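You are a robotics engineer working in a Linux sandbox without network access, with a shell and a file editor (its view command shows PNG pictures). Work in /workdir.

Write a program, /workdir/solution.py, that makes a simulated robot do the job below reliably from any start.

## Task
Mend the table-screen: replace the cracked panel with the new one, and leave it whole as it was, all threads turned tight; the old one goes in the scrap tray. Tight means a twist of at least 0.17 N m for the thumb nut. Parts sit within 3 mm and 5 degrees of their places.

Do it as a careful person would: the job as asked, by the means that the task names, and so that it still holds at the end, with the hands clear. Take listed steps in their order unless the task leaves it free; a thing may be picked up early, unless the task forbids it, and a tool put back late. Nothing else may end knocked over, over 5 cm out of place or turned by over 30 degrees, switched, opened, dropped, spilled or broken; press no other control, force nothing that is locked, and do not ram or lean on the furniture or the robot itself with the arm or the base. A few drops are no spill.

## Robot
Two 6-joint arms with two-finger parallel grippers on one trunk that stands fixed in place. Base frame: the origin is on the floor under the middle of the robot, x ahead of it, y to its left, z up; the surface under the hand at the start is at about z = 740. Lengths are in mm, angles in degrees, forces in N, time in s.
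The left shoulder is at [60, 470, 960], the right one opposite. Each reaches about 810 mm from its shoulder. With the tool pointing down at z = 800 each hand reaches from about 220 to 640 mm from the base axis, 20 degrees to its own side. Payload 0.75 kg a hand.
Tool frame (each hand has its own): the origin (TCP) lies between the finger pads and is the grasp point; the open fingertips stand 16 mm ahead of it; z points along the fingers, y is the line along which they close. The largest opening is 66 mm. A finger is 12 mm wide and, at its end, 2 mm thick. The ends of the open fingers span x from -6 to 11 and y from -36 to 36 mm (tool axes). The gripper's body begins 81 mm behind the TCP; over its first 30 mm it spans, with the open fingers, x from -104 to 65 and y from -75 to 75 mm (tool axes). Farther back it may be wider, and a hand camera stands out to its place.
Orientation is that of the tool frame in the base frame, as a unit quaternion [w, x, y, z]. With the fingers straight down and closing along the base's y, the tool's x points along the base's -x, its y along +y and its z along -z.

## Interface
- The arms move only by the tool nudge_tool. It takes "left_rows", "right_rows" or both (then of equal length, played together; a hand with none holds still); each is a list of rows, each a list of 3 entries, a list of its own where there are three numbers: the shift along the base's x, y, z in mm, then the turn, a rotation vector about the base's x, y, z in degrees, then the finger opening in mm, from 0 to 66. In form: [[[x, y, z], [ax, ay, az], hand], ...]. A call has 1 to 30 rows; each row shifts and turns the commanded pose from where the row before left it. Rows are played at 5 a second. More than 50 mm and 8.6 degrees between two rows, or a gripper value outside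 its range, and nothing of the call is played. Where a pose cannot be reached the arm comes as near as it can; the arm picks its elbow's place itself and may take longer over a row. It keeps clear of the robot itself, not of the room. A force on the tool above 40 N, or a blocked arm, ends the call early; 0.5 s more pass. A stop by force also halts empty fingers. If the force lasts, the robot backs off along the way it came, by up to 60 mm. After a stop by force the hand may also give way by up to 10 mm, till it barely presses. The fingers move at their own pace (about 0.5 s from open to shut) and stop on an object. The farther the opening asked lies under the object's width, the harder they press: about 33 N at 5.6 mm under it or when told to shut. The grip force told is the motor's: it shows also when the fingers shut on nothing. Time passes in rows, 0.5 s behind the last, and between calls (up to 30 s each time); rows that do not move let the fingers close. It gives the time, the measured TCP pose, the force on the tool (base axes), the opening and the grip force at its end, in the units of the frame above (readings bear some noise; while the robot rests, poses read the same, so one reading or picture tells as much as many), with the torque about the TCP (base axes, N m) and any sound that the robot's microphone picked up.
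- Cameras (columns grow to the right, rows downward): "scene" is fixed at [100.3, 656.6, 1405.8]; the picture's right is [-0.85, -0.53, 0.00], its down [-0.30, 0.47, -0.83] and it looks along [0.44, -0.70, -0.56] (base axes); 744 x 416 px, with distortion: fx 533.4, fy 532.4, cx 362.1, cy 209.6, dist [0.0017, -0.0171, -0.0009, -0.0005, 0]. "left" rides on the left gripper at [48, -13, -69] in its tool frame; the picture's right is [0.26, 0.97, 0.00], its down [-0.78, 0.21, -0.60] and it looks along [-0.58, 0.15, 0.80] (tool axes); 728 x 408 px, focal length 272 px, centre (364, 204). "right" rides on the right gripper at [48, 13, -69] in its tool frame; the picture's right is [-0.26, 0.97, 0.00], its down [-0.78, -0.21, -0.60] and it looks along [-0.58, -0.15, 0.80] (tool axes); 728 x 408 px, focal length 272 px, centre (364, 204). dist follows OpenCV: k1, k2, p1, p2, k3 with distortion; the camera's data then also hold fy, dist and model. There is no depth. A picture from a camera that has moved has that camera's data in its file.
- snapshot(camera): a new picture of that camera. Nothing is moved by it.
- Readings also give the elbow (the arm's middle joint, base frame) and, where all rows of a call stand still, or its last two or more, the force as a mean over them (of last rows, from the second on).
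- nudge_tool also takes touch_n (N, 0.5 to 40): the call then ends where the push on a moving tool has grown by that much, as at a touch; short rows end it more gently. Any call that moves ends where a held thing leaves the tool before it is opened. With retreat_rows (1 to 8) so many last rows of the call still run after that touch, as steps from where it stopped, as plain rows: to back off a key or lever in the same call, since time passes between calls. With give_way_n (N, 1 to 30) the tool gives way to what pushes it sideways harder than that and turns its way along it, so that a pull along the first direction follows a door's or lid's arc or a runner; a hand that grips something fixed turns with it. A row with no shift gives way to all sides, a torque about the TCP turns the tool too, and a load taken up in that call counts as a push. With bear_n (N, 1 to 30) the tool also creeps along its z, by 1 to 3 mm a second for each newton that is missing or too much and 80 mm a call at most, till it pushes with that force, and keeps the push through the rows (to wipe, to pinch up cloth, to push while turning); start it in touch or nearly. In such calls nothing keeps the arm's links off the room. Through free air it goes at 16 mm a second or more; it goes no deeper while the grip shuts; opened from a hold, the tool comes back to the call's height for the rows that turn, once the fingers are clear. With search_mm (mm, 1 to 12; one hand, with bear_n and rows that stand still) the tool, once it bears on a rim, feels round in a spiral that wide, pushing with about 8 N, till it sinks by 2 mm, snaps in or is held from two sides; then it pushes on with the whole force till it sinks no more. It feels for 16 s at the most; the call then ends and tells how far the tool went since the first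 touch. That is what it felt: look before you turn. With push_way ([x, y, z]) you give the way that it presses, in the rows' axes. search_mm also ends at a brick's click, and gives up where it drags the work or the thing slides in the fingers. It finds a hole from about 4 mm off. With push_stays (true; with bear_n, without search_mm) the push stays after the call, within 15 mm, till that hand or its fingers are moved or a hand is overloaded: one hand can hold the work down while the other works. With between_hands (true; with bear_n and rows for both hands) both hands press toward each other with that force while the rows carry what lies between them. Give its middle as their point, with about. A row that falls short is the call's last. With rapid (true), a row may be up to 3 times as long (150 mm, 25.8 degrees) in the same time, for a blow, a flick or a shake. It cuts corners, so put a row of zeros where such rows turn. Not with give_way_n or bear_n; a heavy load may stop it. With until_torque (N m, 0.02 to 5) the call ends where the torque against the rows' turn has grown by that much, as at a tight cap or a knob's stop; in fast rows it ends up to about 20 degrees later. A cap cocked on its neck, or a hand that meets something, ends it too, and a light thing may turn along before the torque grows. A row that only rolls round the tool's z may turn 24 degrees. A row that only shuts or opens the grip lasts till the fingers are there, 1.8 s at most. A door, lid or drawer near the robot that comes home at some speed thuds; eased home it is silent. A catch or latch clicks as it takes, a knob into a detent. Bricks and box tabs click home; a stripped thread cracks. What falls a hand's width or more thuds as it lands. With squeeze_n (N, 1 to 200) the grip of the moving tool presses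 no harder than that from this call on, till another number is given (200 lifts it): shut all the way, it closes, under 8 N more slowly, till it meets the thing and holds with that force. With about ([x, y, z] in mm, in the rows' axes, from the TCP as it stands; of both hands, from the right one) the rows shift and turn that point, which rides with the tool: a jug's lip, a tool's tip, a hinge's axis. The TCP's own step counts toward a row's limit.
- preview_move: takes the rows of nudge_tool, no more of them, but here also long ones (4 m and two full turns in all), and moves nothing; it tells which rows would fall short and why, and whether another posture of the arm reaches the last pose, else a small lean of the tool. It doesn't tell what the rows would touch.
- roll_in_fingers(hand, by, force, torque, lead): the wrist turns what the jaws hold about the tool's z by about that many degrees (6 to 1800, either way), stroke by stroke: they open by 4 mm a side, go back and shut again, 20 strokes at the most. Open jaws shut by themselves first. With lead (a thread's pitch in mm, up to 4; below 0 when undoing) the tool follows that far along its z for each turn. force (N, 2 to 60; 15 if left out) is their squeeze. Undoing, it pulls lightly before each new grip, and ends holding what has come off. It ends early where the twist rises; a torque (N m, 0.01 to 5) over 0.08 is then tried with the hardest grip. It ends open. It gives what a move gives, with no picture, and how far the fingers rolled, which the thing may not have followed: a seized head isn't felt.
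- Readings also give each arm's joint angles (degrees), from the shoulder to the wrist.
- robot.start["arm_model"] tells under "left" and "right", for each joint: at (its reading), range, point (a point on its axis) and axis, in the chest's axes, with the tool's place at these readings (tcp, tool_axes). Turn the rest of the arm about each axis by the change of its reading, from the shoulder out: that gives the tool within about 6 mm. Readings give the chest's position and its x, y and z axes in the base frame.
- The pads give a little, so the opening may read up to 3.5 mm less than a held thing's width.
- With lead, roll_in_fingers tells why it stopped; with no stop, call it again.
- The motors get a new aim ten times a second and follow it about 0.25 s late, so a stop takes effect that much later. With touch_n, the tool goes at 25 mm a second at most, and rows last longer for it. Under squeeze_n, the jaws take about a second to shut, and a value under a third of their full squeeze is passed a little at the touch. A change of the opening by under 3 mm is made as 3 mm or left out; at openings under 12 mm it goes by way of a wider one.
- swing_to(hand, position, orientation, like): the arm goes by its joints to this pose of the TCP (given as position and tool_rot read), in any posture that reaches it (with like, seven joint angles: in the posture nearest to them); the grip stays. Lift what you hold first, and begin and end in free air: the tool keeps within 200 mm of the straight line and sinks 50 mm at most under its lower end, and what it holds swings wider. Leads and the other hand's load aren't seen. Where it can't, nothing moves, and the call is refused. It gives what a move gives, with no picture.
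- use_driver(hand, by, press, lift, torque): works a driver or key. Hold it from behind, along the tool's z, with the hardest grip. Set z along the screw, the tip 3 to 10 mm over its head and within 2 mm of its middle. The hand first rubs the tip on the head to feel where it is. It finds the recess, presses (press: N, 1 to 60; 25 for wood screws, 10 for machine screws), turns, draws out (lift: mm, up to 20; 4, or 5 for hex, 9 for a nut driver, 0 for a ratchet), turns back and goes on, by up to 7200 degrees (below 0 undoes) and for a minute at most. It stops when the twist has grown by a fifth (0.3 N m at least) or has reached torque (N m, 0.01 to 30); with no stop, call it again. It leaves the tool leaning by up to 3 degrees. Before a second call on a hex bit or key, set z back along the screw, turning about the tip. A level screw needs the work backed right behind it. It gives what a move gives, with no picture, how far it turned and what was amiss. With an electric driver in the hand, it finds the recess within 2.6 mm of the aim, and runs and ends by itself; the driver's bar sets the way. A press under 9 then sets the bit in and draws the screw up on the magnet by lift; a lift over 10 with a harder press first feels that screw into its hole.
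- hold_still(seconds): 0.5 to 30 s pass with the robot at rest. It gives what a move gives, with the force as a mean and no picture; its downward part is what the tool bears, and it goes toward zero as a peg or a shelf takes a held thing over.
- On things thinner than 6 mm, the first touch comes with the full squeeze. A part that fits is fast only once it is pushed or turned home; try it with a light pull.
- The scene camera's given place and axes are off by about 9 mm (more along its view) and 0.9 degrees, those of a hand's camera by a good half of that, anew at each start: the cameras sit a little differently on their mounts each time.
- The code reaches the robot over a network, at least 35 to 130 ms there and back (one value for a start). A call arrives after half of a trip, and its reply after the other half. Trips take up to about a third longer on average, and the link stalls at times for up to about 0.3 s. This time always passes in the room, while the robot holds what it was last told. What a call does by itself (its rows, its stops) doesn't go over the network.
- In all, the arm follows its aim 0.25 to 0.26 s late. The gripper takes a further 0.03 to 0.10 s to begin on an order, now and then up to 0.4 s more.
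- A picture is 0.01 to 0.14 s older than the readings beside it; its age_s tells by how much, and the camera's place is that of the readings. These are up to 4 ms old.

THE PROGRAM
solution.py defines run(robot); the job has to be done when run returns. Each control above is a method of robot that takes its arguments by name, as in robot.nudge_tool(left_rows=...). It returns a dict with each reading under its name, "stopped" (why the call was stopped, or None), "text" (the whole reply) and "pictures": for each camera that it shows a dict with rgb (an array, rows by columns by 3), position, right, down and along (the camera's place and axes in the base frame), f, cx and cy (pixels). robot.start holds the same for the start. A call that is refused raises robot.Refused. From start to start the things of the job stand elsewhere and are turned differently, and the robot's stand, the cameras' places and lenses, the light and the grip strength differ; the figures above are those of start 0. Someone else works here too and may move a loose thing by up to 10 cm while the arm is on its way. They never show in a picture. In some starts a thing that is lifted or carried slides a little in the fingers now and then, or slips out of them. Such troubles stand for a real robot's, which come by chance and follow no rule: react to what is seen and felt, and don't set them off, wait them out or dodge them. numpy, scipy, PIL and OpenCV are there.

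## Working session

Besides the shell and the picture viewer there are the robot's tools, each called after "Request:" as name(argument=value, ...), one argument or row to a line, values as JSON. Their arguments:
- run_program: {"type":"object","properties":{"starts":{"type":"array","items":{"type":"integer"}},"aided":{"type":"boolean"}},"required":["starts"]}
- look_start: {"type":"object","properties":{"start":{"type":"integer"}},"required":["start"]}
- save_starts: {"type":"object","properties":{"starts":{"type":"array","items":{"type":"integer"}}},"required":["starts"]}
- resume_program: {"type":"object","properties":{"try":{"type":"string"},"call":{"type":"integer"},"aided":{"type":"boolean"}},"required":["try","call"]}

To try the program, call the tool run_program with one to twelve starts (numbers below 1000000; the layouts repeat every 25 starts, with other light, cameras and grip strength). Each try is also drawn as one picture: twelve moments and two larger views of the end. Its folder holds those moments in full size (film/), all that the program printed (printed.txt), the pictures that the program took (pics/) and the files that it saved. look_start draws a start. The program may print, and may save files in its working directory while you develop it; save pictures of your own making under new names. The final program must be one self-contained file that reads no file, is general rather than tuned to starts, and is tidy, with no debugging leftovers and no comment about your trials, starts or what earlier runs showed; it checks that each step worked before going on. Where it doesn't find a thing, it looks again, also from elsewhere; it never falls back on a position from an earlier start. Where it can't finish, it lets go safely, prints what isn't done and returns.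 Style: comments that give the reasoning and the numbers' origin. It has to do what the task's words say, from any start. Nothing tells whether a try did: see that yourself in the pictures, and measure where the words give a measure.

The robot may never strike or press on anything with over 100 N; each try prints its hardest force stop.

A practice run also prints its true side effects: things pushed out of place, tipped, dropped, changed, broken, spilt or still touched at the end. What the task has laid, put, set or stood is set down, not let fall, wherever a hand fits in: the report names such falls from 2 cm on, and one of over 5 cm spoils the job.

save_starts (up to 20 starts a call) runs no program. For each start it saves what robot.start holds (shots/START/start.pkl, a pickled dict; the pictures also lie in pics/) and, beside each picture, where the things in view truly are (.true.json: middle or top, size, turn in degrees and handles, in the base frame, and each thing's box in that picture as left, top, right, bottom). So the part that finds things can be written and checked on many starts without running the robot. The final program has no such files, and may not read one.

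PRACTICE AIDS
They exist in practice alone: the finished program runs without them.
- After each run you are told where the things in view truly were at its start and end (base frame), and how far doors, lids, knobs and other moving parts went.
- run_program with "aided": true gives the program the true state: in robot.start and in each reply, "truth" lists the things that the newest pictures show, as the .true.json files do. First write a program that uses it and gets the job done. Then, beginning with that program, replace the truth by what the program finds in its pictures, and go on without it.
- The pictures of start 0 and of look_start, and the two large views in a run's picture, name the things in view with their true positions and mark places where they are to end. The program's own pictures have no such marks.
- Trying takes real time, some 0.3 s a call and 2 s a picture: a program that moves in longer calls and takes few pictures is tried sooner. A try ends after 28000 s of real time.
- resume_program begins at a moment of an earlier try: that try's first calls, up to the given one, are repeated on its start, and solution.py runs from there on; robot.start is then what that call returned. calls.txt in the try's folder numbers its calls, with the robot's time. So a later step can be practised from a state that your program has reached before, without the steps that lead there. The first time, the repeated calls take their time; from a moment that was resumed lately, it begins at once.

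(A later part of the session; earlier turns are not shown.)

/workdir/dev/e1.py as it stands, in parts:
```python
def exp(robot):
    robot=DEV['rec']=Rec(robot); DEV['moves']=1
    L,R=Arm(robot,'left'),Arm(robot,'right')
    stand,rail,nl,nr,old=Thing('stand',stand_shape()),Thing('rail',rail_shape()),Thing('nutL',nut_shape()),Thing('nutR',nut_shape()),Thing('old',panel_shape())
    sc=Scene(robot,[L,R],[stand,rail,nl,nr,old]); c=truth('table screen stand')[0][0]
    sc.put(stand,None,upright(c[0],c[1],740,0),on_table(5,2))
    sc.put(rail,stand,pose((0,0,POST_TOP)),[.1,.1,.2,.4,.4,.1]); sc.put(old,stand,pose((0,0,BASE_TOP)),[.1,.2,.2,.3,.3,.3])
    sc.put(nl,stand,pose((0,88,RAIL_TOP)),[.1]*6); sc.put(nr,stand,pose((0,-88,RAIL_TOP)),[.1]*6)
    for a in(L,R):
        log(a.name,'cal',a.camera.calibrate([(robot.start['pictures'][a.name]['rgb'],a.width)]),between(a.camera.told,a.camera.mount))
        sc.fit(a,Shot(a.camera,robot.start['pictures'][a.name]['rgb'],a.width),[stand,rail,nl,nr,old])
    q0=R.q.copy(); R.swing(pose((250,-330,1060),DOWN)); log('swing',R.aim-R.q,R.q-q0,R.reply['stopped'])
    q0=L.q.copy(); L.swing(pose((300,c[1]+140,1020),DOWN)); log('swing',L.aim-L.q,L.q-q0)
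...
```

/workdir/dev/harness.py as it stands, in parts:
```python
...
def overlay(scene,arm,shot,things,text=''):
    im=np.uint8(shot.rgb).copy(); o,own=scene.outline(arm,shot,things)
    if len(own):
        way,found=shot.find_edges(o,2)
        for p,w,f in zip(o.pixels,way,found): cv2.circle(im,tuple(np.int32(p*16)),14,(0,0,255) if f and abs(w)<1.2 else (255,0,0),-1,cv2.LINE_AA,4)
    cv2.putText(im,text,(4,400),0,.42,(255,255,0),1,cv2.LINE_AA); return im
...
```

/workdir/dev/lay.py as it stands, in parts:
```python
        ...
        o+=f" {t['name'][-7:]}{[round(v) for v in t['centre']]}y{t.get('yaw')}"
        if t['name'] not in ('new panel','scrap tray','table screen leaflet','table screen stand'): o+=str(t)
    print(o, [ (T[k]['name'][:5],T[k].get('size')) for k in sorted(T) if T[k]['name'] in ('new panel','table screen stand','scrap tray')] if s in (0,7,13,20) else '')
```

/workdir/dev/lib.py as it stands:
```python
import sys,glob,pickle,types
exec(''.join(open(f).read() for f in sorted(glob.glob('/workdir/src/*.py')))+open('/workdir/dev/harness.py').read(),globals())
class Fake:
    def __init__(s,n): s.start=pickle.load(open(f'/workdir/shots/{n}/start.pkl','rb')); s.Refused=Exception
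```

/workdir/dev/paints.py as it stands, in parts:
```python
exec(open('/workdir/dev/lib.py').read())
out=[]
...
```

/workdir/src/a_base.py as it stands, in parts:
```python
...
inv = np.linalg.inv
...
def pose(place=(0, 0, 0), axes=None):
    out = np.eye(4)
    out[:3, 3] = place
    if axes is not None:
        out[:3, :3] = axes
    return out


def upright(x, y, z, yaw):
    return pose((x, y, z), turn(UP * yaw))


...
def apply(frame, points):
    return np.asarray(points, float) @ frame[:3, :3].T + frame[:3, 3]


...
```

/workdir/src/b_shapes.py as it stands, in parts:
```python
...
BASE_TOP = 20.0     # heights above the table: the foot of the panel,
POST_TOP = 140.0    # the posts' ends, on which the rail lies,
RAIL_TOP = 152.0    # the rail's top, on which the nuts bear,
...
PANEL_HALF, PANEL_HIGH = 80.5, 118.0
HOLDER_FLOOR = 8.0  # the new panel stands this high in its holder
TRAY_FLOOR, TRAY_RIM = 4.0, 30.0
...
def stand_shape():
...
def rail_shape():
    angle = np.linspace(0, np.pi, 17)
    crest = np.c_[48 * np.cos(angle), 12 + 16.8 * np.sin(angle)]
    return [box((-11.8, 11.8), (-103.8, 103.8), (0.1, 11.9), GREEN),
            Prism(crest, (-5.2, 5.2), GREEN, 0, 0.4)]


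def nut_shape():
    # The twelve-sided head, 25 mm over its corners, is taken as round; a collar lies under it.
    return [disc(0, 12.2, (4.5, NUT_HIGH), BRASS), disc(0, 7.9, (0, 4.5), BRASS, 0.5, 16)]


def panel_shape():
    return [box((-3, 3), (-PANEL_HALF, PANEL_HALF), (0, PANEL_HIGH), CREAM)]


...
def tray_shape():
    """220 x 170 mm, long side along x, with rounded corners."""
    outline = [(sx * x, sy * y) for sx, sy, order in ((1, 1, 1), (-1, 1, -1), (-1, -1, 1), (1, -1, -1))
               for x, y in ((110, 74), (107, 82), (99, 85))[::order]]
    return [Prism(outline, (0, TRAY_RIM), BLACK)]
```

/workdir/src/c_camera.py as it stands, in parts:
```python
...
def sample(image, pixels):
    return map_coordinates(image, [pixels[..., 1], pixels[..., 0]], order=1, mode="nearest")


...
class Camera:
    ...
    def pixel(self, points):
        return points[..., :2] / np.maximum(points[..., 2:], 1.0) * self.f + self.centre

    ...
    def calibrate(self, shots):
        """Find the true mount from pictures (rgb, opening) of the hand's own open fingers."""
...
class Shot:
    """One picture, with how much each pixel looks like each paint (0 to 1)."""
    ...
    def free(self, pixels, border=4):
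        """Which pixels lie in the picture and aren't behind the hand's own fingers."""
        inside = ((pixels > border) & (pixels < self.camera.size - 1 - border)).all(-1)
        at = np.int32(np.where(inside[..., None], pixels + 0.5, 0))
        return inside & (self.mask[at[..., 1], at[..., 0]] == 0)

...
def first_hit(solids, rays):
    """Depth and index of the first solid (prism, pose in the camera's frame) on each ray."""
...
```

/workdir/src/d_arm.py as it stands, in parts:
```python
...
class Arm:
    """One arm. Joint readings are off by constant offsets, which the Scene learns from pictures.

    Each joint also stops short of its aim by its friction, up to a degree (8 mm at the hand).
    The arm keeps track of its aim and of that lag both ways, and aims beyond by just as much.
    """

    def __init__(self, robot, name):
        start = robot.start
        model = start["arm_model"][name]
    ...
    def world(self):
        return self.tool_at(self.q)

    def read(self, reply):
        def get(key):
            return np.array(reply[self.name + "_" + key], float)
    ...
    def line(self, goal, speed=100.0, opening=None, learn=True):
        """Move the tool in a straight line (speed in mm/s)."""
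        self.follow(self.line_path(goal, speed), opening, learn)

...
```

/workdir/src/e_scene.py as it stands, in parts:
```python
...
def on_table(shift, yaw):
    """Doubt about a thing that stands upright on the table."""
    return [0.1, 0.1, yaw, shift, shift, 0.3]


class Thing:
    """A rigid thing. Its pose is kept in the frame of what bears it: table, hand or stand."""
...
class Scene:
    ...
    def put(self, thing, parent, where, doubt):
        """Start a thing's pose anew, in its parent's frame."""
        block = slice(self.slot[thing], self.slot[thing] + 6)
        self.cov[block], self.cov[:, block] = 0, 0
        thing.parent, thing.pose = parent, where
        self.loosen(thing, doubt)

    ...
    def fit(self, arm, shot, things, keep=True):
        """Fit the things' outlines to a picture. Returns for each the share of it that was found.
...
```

View /tmp/g.png

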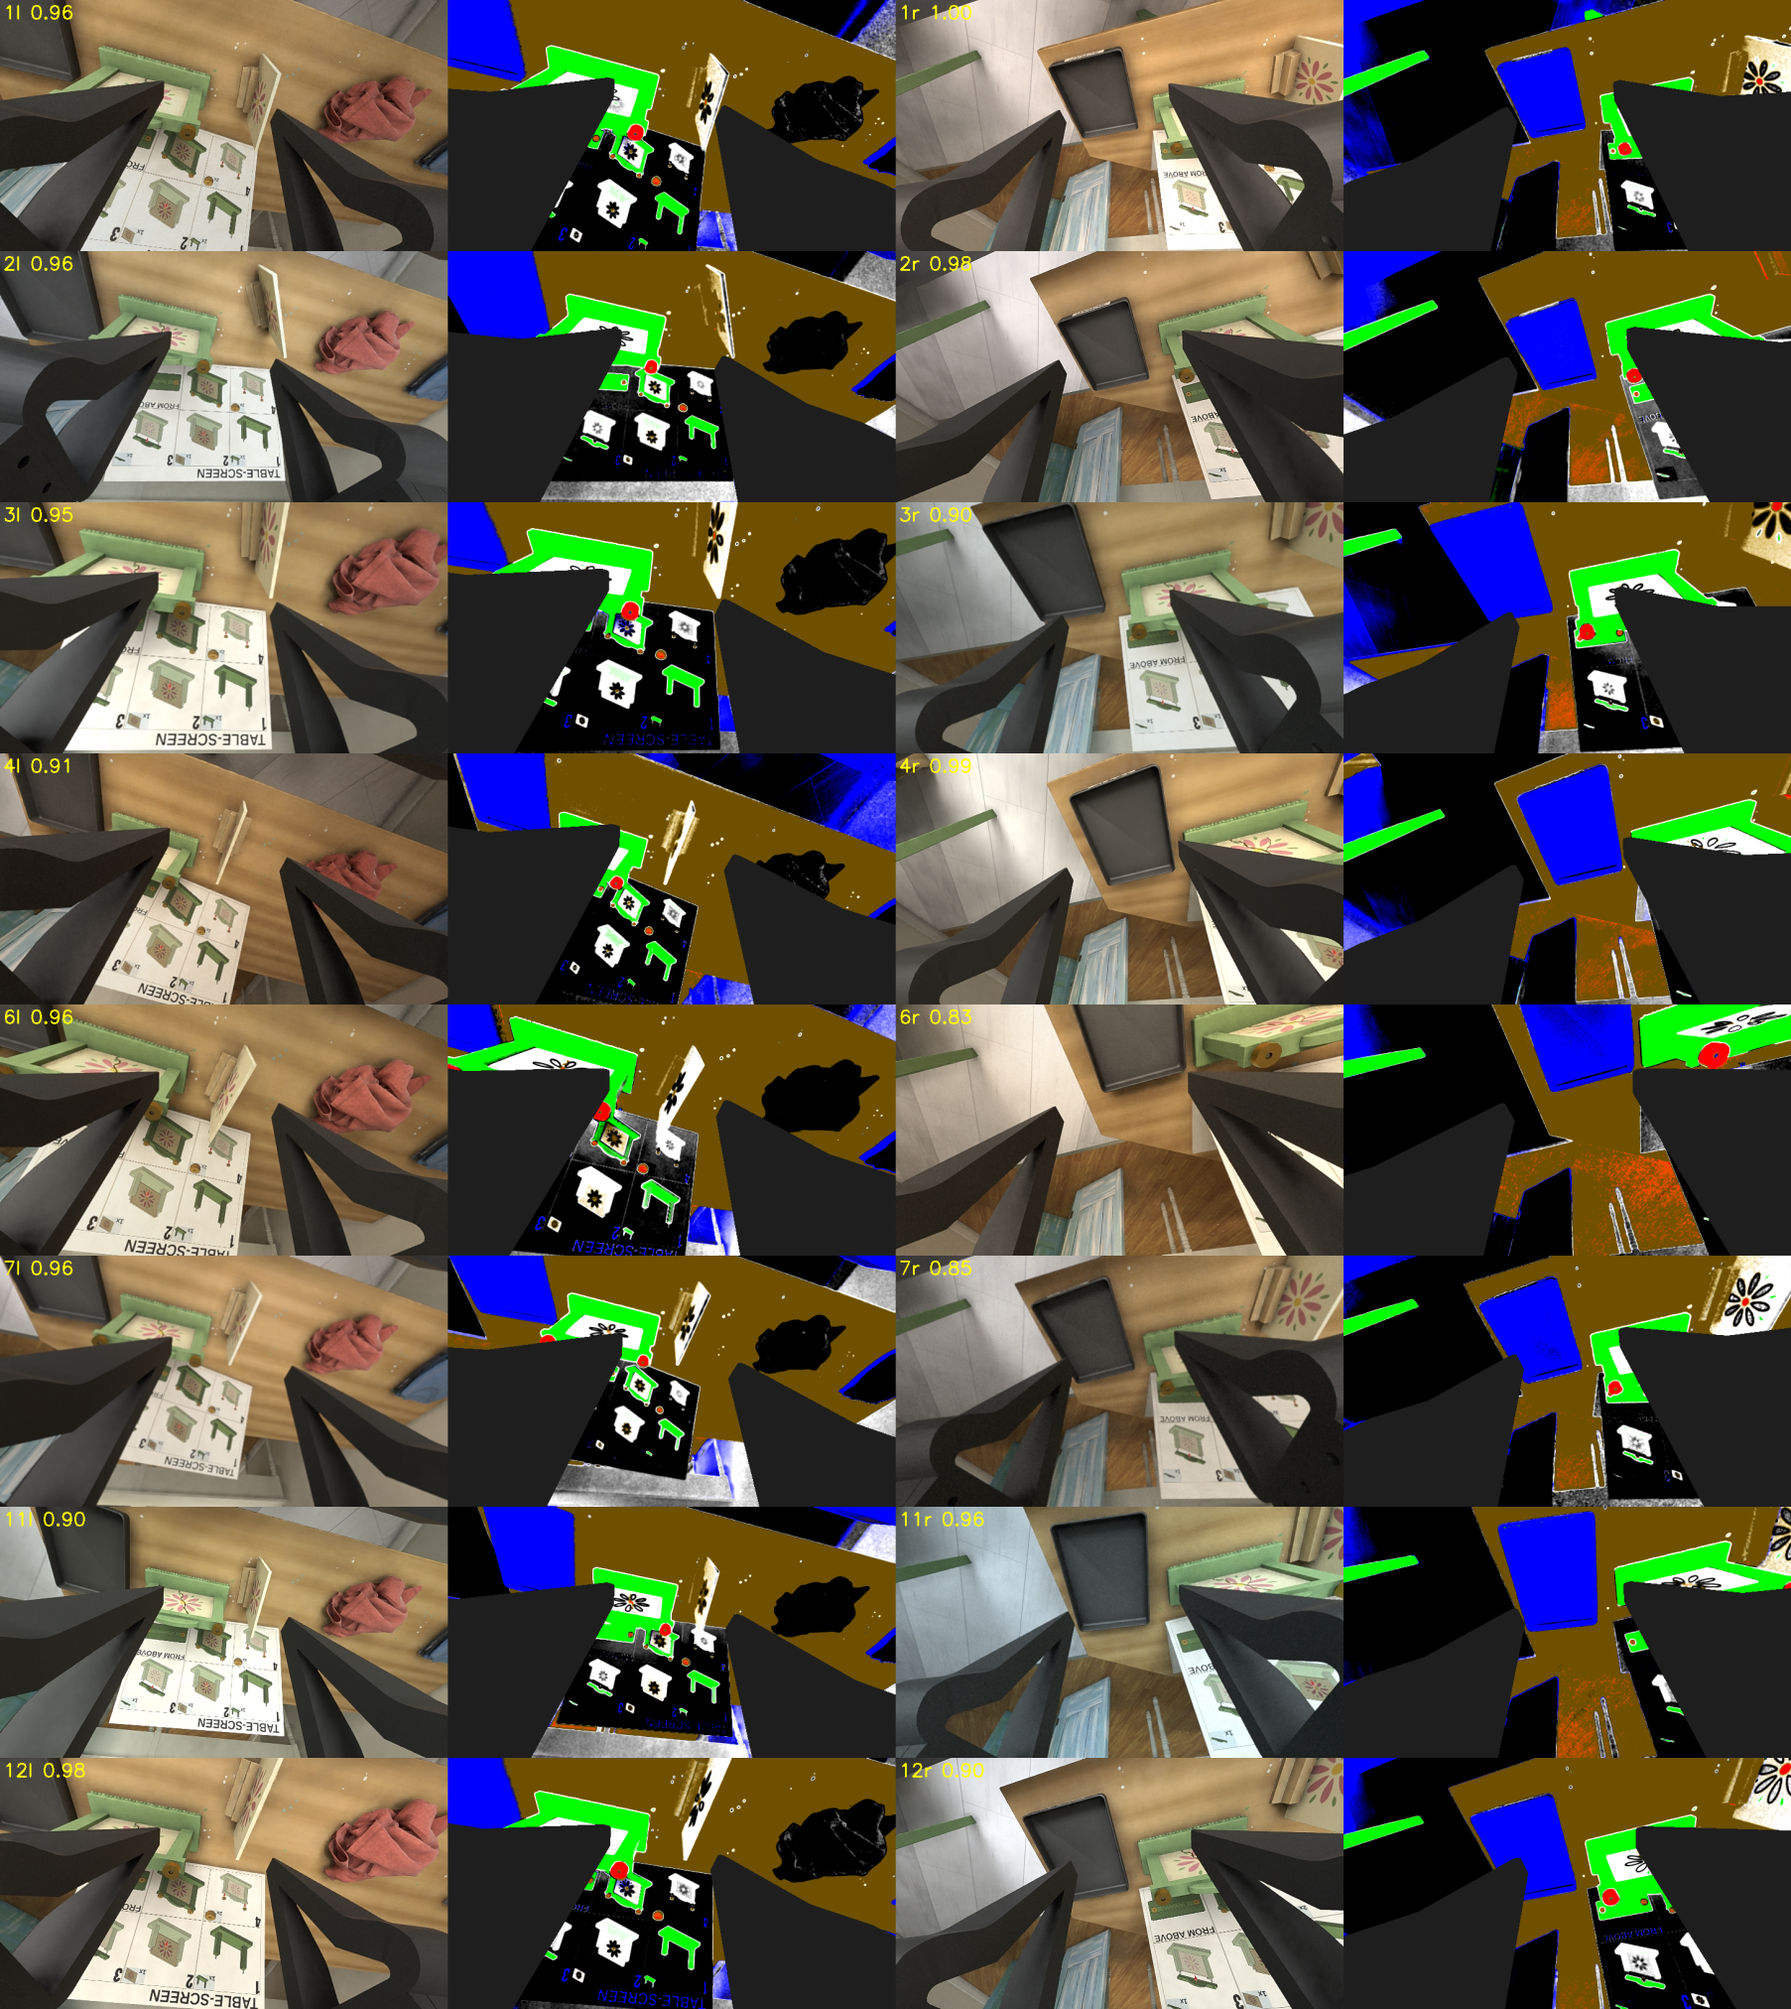

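```bash
cd /workdir; cat > dev/stats.py <<'E'
exec(open('/workdir/dev/lib.py').read())
import json
Scene.fit=_fit
S={}; crops=[]
def add(k,s,px):
    px=px[s.free(px)]
    if len(px): S.setdefault(k,[]).append(np.c_[sample(s.a,px),sample(s.b,px),sample(s.light,px)])
for n in range(25):
    r=Fake(n); T={}
    for f in glob.glob(f'shots/{n}/pics/*.true.json'):
        j=json.load(open(f)); T.update({t['name']:t for t in (j if isinstance(j,list) else j['things']) if 'centre' in t})
    arms=[Arm(r,h) for h in('left','right')]
    stand,rail,nl,nr,old,new,tray=th=Thing('stand',stand_shape()),Thing('rail',rail_shape()),Thing('nutL',nut_shape()),Thing('nutR',nut_shape()),Thing('old',panel_shape()),Thing('new',panel_shape()),Thing('tray',tray_shape())
    sc=Scene(r,arms,list(th)); c=T['table screen stand']['centre']
    sc.put(stand,None,upright(c[0],c[1],740,0),on_table(.5,.2))
    sc.put(rail,stand,pose((0,0,POST_TOP)),[.1]*6); sc.put(old,stand,pose((0,0,BASE_TOP)),[.1]*6)
    sc.put(nl,stand,pose((0,88,RAIL_TOP)),[.1]*6); sc.put(nr,stand,pose((0,-88,RAIL_TOP)),[.1]*6)
    p=T['new panel']; sc.put(new,None,upright(*p['centre'][:2],748,p['yaw']+90),on_table(.5,.5))
    p=T['scrap tray']; sc.put(tray,None,upright(*p['centre'][:2],740,p['yaw']+90),on_table(.5,.5))
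    for A in arms:
        rgb=r.start['pictures'][A.name]['rgb']; A.camera.calibrate([(rgb,A.width)]); s=Shot(A.camera,rgb,A.width)
        sh=sc.fit(A,s,[stand,rail,nl,nr,old]); sh2=sc.fit(A,s,[stand,new,tray],keep=False)
        print(n,A.name[0],' '.join('%.2f/%d'%(v,sc.seen.get(t,0)) for t,v in list(sh.items())[:2]+list(sh2.items())[1:]),end='   ' if A.side>0 else '\n')
        eye=inv(A.world()@A.camera.mount); M=eye@new.world(); side=np.sign(inv(M)[0,3])
        if sh[stand]>.7 and abs(inv(M)[0,3])>45:
            g=np.array([(3*side,y,z) for y in range(-70,71,4) for z in range(28,110,4)]); 
            P=apply(M,g); d,i=first_hit([(p,eye@t.world()) for t in(stand,rail) for p in t.shape],P/P[:,2:]); g=g[i<0]
            rad=np.hypot(g[:,1],g[:,2]-59); px=A.camera.pixel(apply(M,g)); add('face',s,px[rad>62]); add('flower',s,px[rad<45])
        g=np.array([(x,y,0) for x in range(-190,-60,6) for y in range(-90,90,6)]); add('table',s,A.camera.pixel(apply(eye@stand.world(),g)))
        if n in(2,3,7,11): crops.append(overlay(sc,A,s,list(th)))
pickle.dump(S,open('/tmp/S.pkl','wb'))
im=np.zeros((600,1200,3),np.uint8)
for k,c in(('table',(200,120,0)),('flower',(255,0,255)),('face',(255,255,255))):
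    X=np.concatenate(S[k]); print(k,len(X),np.percentile(X,[1,10,50,90,99],axis=0).T)
    for a,b,l in X[np.random.permutation(len(X))[:6000]]:
        cv2.circle(im,(int(400+a*600),int(450-b*600)),0,c); cv2.circle(im,(int(1000+a*600),int(600-l*90)),0,c)
for v in np.arange(-.6,.3,.1): cv2.line(im,(int(400+v*600),595),(int(400+v*600),600),(0,255,0))
cv2.line(im,(400,0),(400,600),(0,90,0)); cv2.line(im,(0,450),(600,450),(0,90,0))
cv2.imwrite('/tmp/g.png',np.vstack([np.pad(im,((0,0),(0,256),(0,0)))]+[np.hstack(crops[i:i+2]) for i in(0,2,6)])[...,::-1])
E
time OMP_NUM_THREADS=1 python3 dev/stats.py
```

```text
0 l 0.98/17 0.92/0 0.71/62 0.54/54   0 r 0.93/33 0.91/0 0.37/37 0.93/117
1 l 0.99/44 0.75/0 0.76/70 0.49/51   1 r 0.89/21 0.27/0 0.40/34 0.84/95
2 l 0.99/34 1.00/0 0.65/68 0.69/36   2 r 0.99/38 1.00/0 0.00/0 0.84/95
3 l 0.94/43 0.81/0 0.69/60 0.41/34   3 r 0.99/47 0.71/0 0.49/32 0.90/110
4 l 0.89/18 0.58/0 0.72/59 0.58/56   4 r 0.99/36 0.20/0 0.00/0 0.93/118
5 l 0.99/33 0.66/0 0.77/60 0.65/60   5 r 0.85/22 0.70/0 0.74/44 0.85/96
6 l 0.91/51 0.86/0 0.70/72 0.35/17   6 r 0.92/25 0.88/0 0.00/0 0.95/77
7 l 0.99/30 0.98/0 0.39/61 0.68/63   7 r 0.84/21 0.62/0 0.47/38 0.79/97
8 l 0.98/47 0.96/0 1.00/61 0.03/17   8 r 0.99/42 0.94/0 0.37/33 0.97/111
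9 l 0.93/42 0.74/0 0.75/65 0.46/41   9 r 0.80/17 0.77/0 0.67/66 0.95/102
10 l 0.98/21 0.53/0 0.62/73 0.00/15   10 r 0.99/51 0.95/0 0.00/0 0.99/93
11 l 0.95/15 0.77/0 0.64/57 0.56/58   11 r 0.99/44 1.00/0 0.00/18 0.98/124
12 l 0.98/40 0.74/0 0.75/67 0.00/19   12 r 0.96/19 0.69/0 0.50/34 0.92/95
13 l 0.96/18 0.38/0 0.80/68 0.10/25   13 r 0.97/54 0.84/0 1.00/7 0.99/113
14 l 0.99/45 0.98/0 1.00/54 0.10/13   14 r 0.96/39 0.90/0 0.70/61 0.86/97
15 l 0.85/23 0.82/0 0.69/81 0.39/38   15 r 0.98/42 0.92/0 0.30/26 0.96/104
16 l 0.99/17 0.71/0 0.77/64 0.57/56   16 r 0.99/33 0.95/0 0.59/45 0.85/90
17 l 0.94/45 0.73/0 0.74/61 0.35/44   17 r 0.96/20 0.90/0 0.00/23 0.82/107
18 l 0.96/41 0.89/0 0.86/65 0.29/28   18 r 0.97/33 1.00/0 0.00/19 0.99/117
19 l 0.99/33 1.00/0 0.79/62 0.67/26   19 r 0.99/54 0.70/0 0.56/33 0.82/111
20 l 0.97/25 0.94/0 0.62/65 0.00/24   20 r 0.98/49 0.90/0 0.10/21 0.83/100
21 l 0.99/18 0.74/0 0.68/55 0.53/61   21 r 0.81/24 0.61/0 0.33/32 0.85/86
22 l 0.92/36 0.94/0 0.75/66 0.53/40   22 r 0.94/58 0.97/0 0.46/19 0.98/114
23 l 0.93/50 0.95/0 0.70/66 0.00/12   23 r 0.86/23 0.98/0 0.73/56 0.84/79
24 l 0.99/47 0.93/0 0.64/75 0.48/43   24 r 0.99/38 0.68/0 0.07/26 0.94/123
table 19414 [[-0.22 -0.19 -0.16 -0.13 -0.12]
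 [ 0.26  0.28  0.32  0.36  0.4 ]
 [ 2.44  2.96  3.5   4.02  4.47]]
flower 10552 [[-0.43 -0.34 -0.12 -0.04  0.04]
 [-0.05  0.03  0.13  0.23  0.48]
 [ 1.62  2.28  3.28  4.56  5.26]]
face 4148 [[-0.1  -0.07 -0.04 -0.02  0.02]
 [ 0.1   0.12  0.15  0.23  0.3 ]
 [ 2.84  3.31  4.14  5.17  5.76]]
real	1m26.882s
user	1m23.699s
sys	0m1.159s
```

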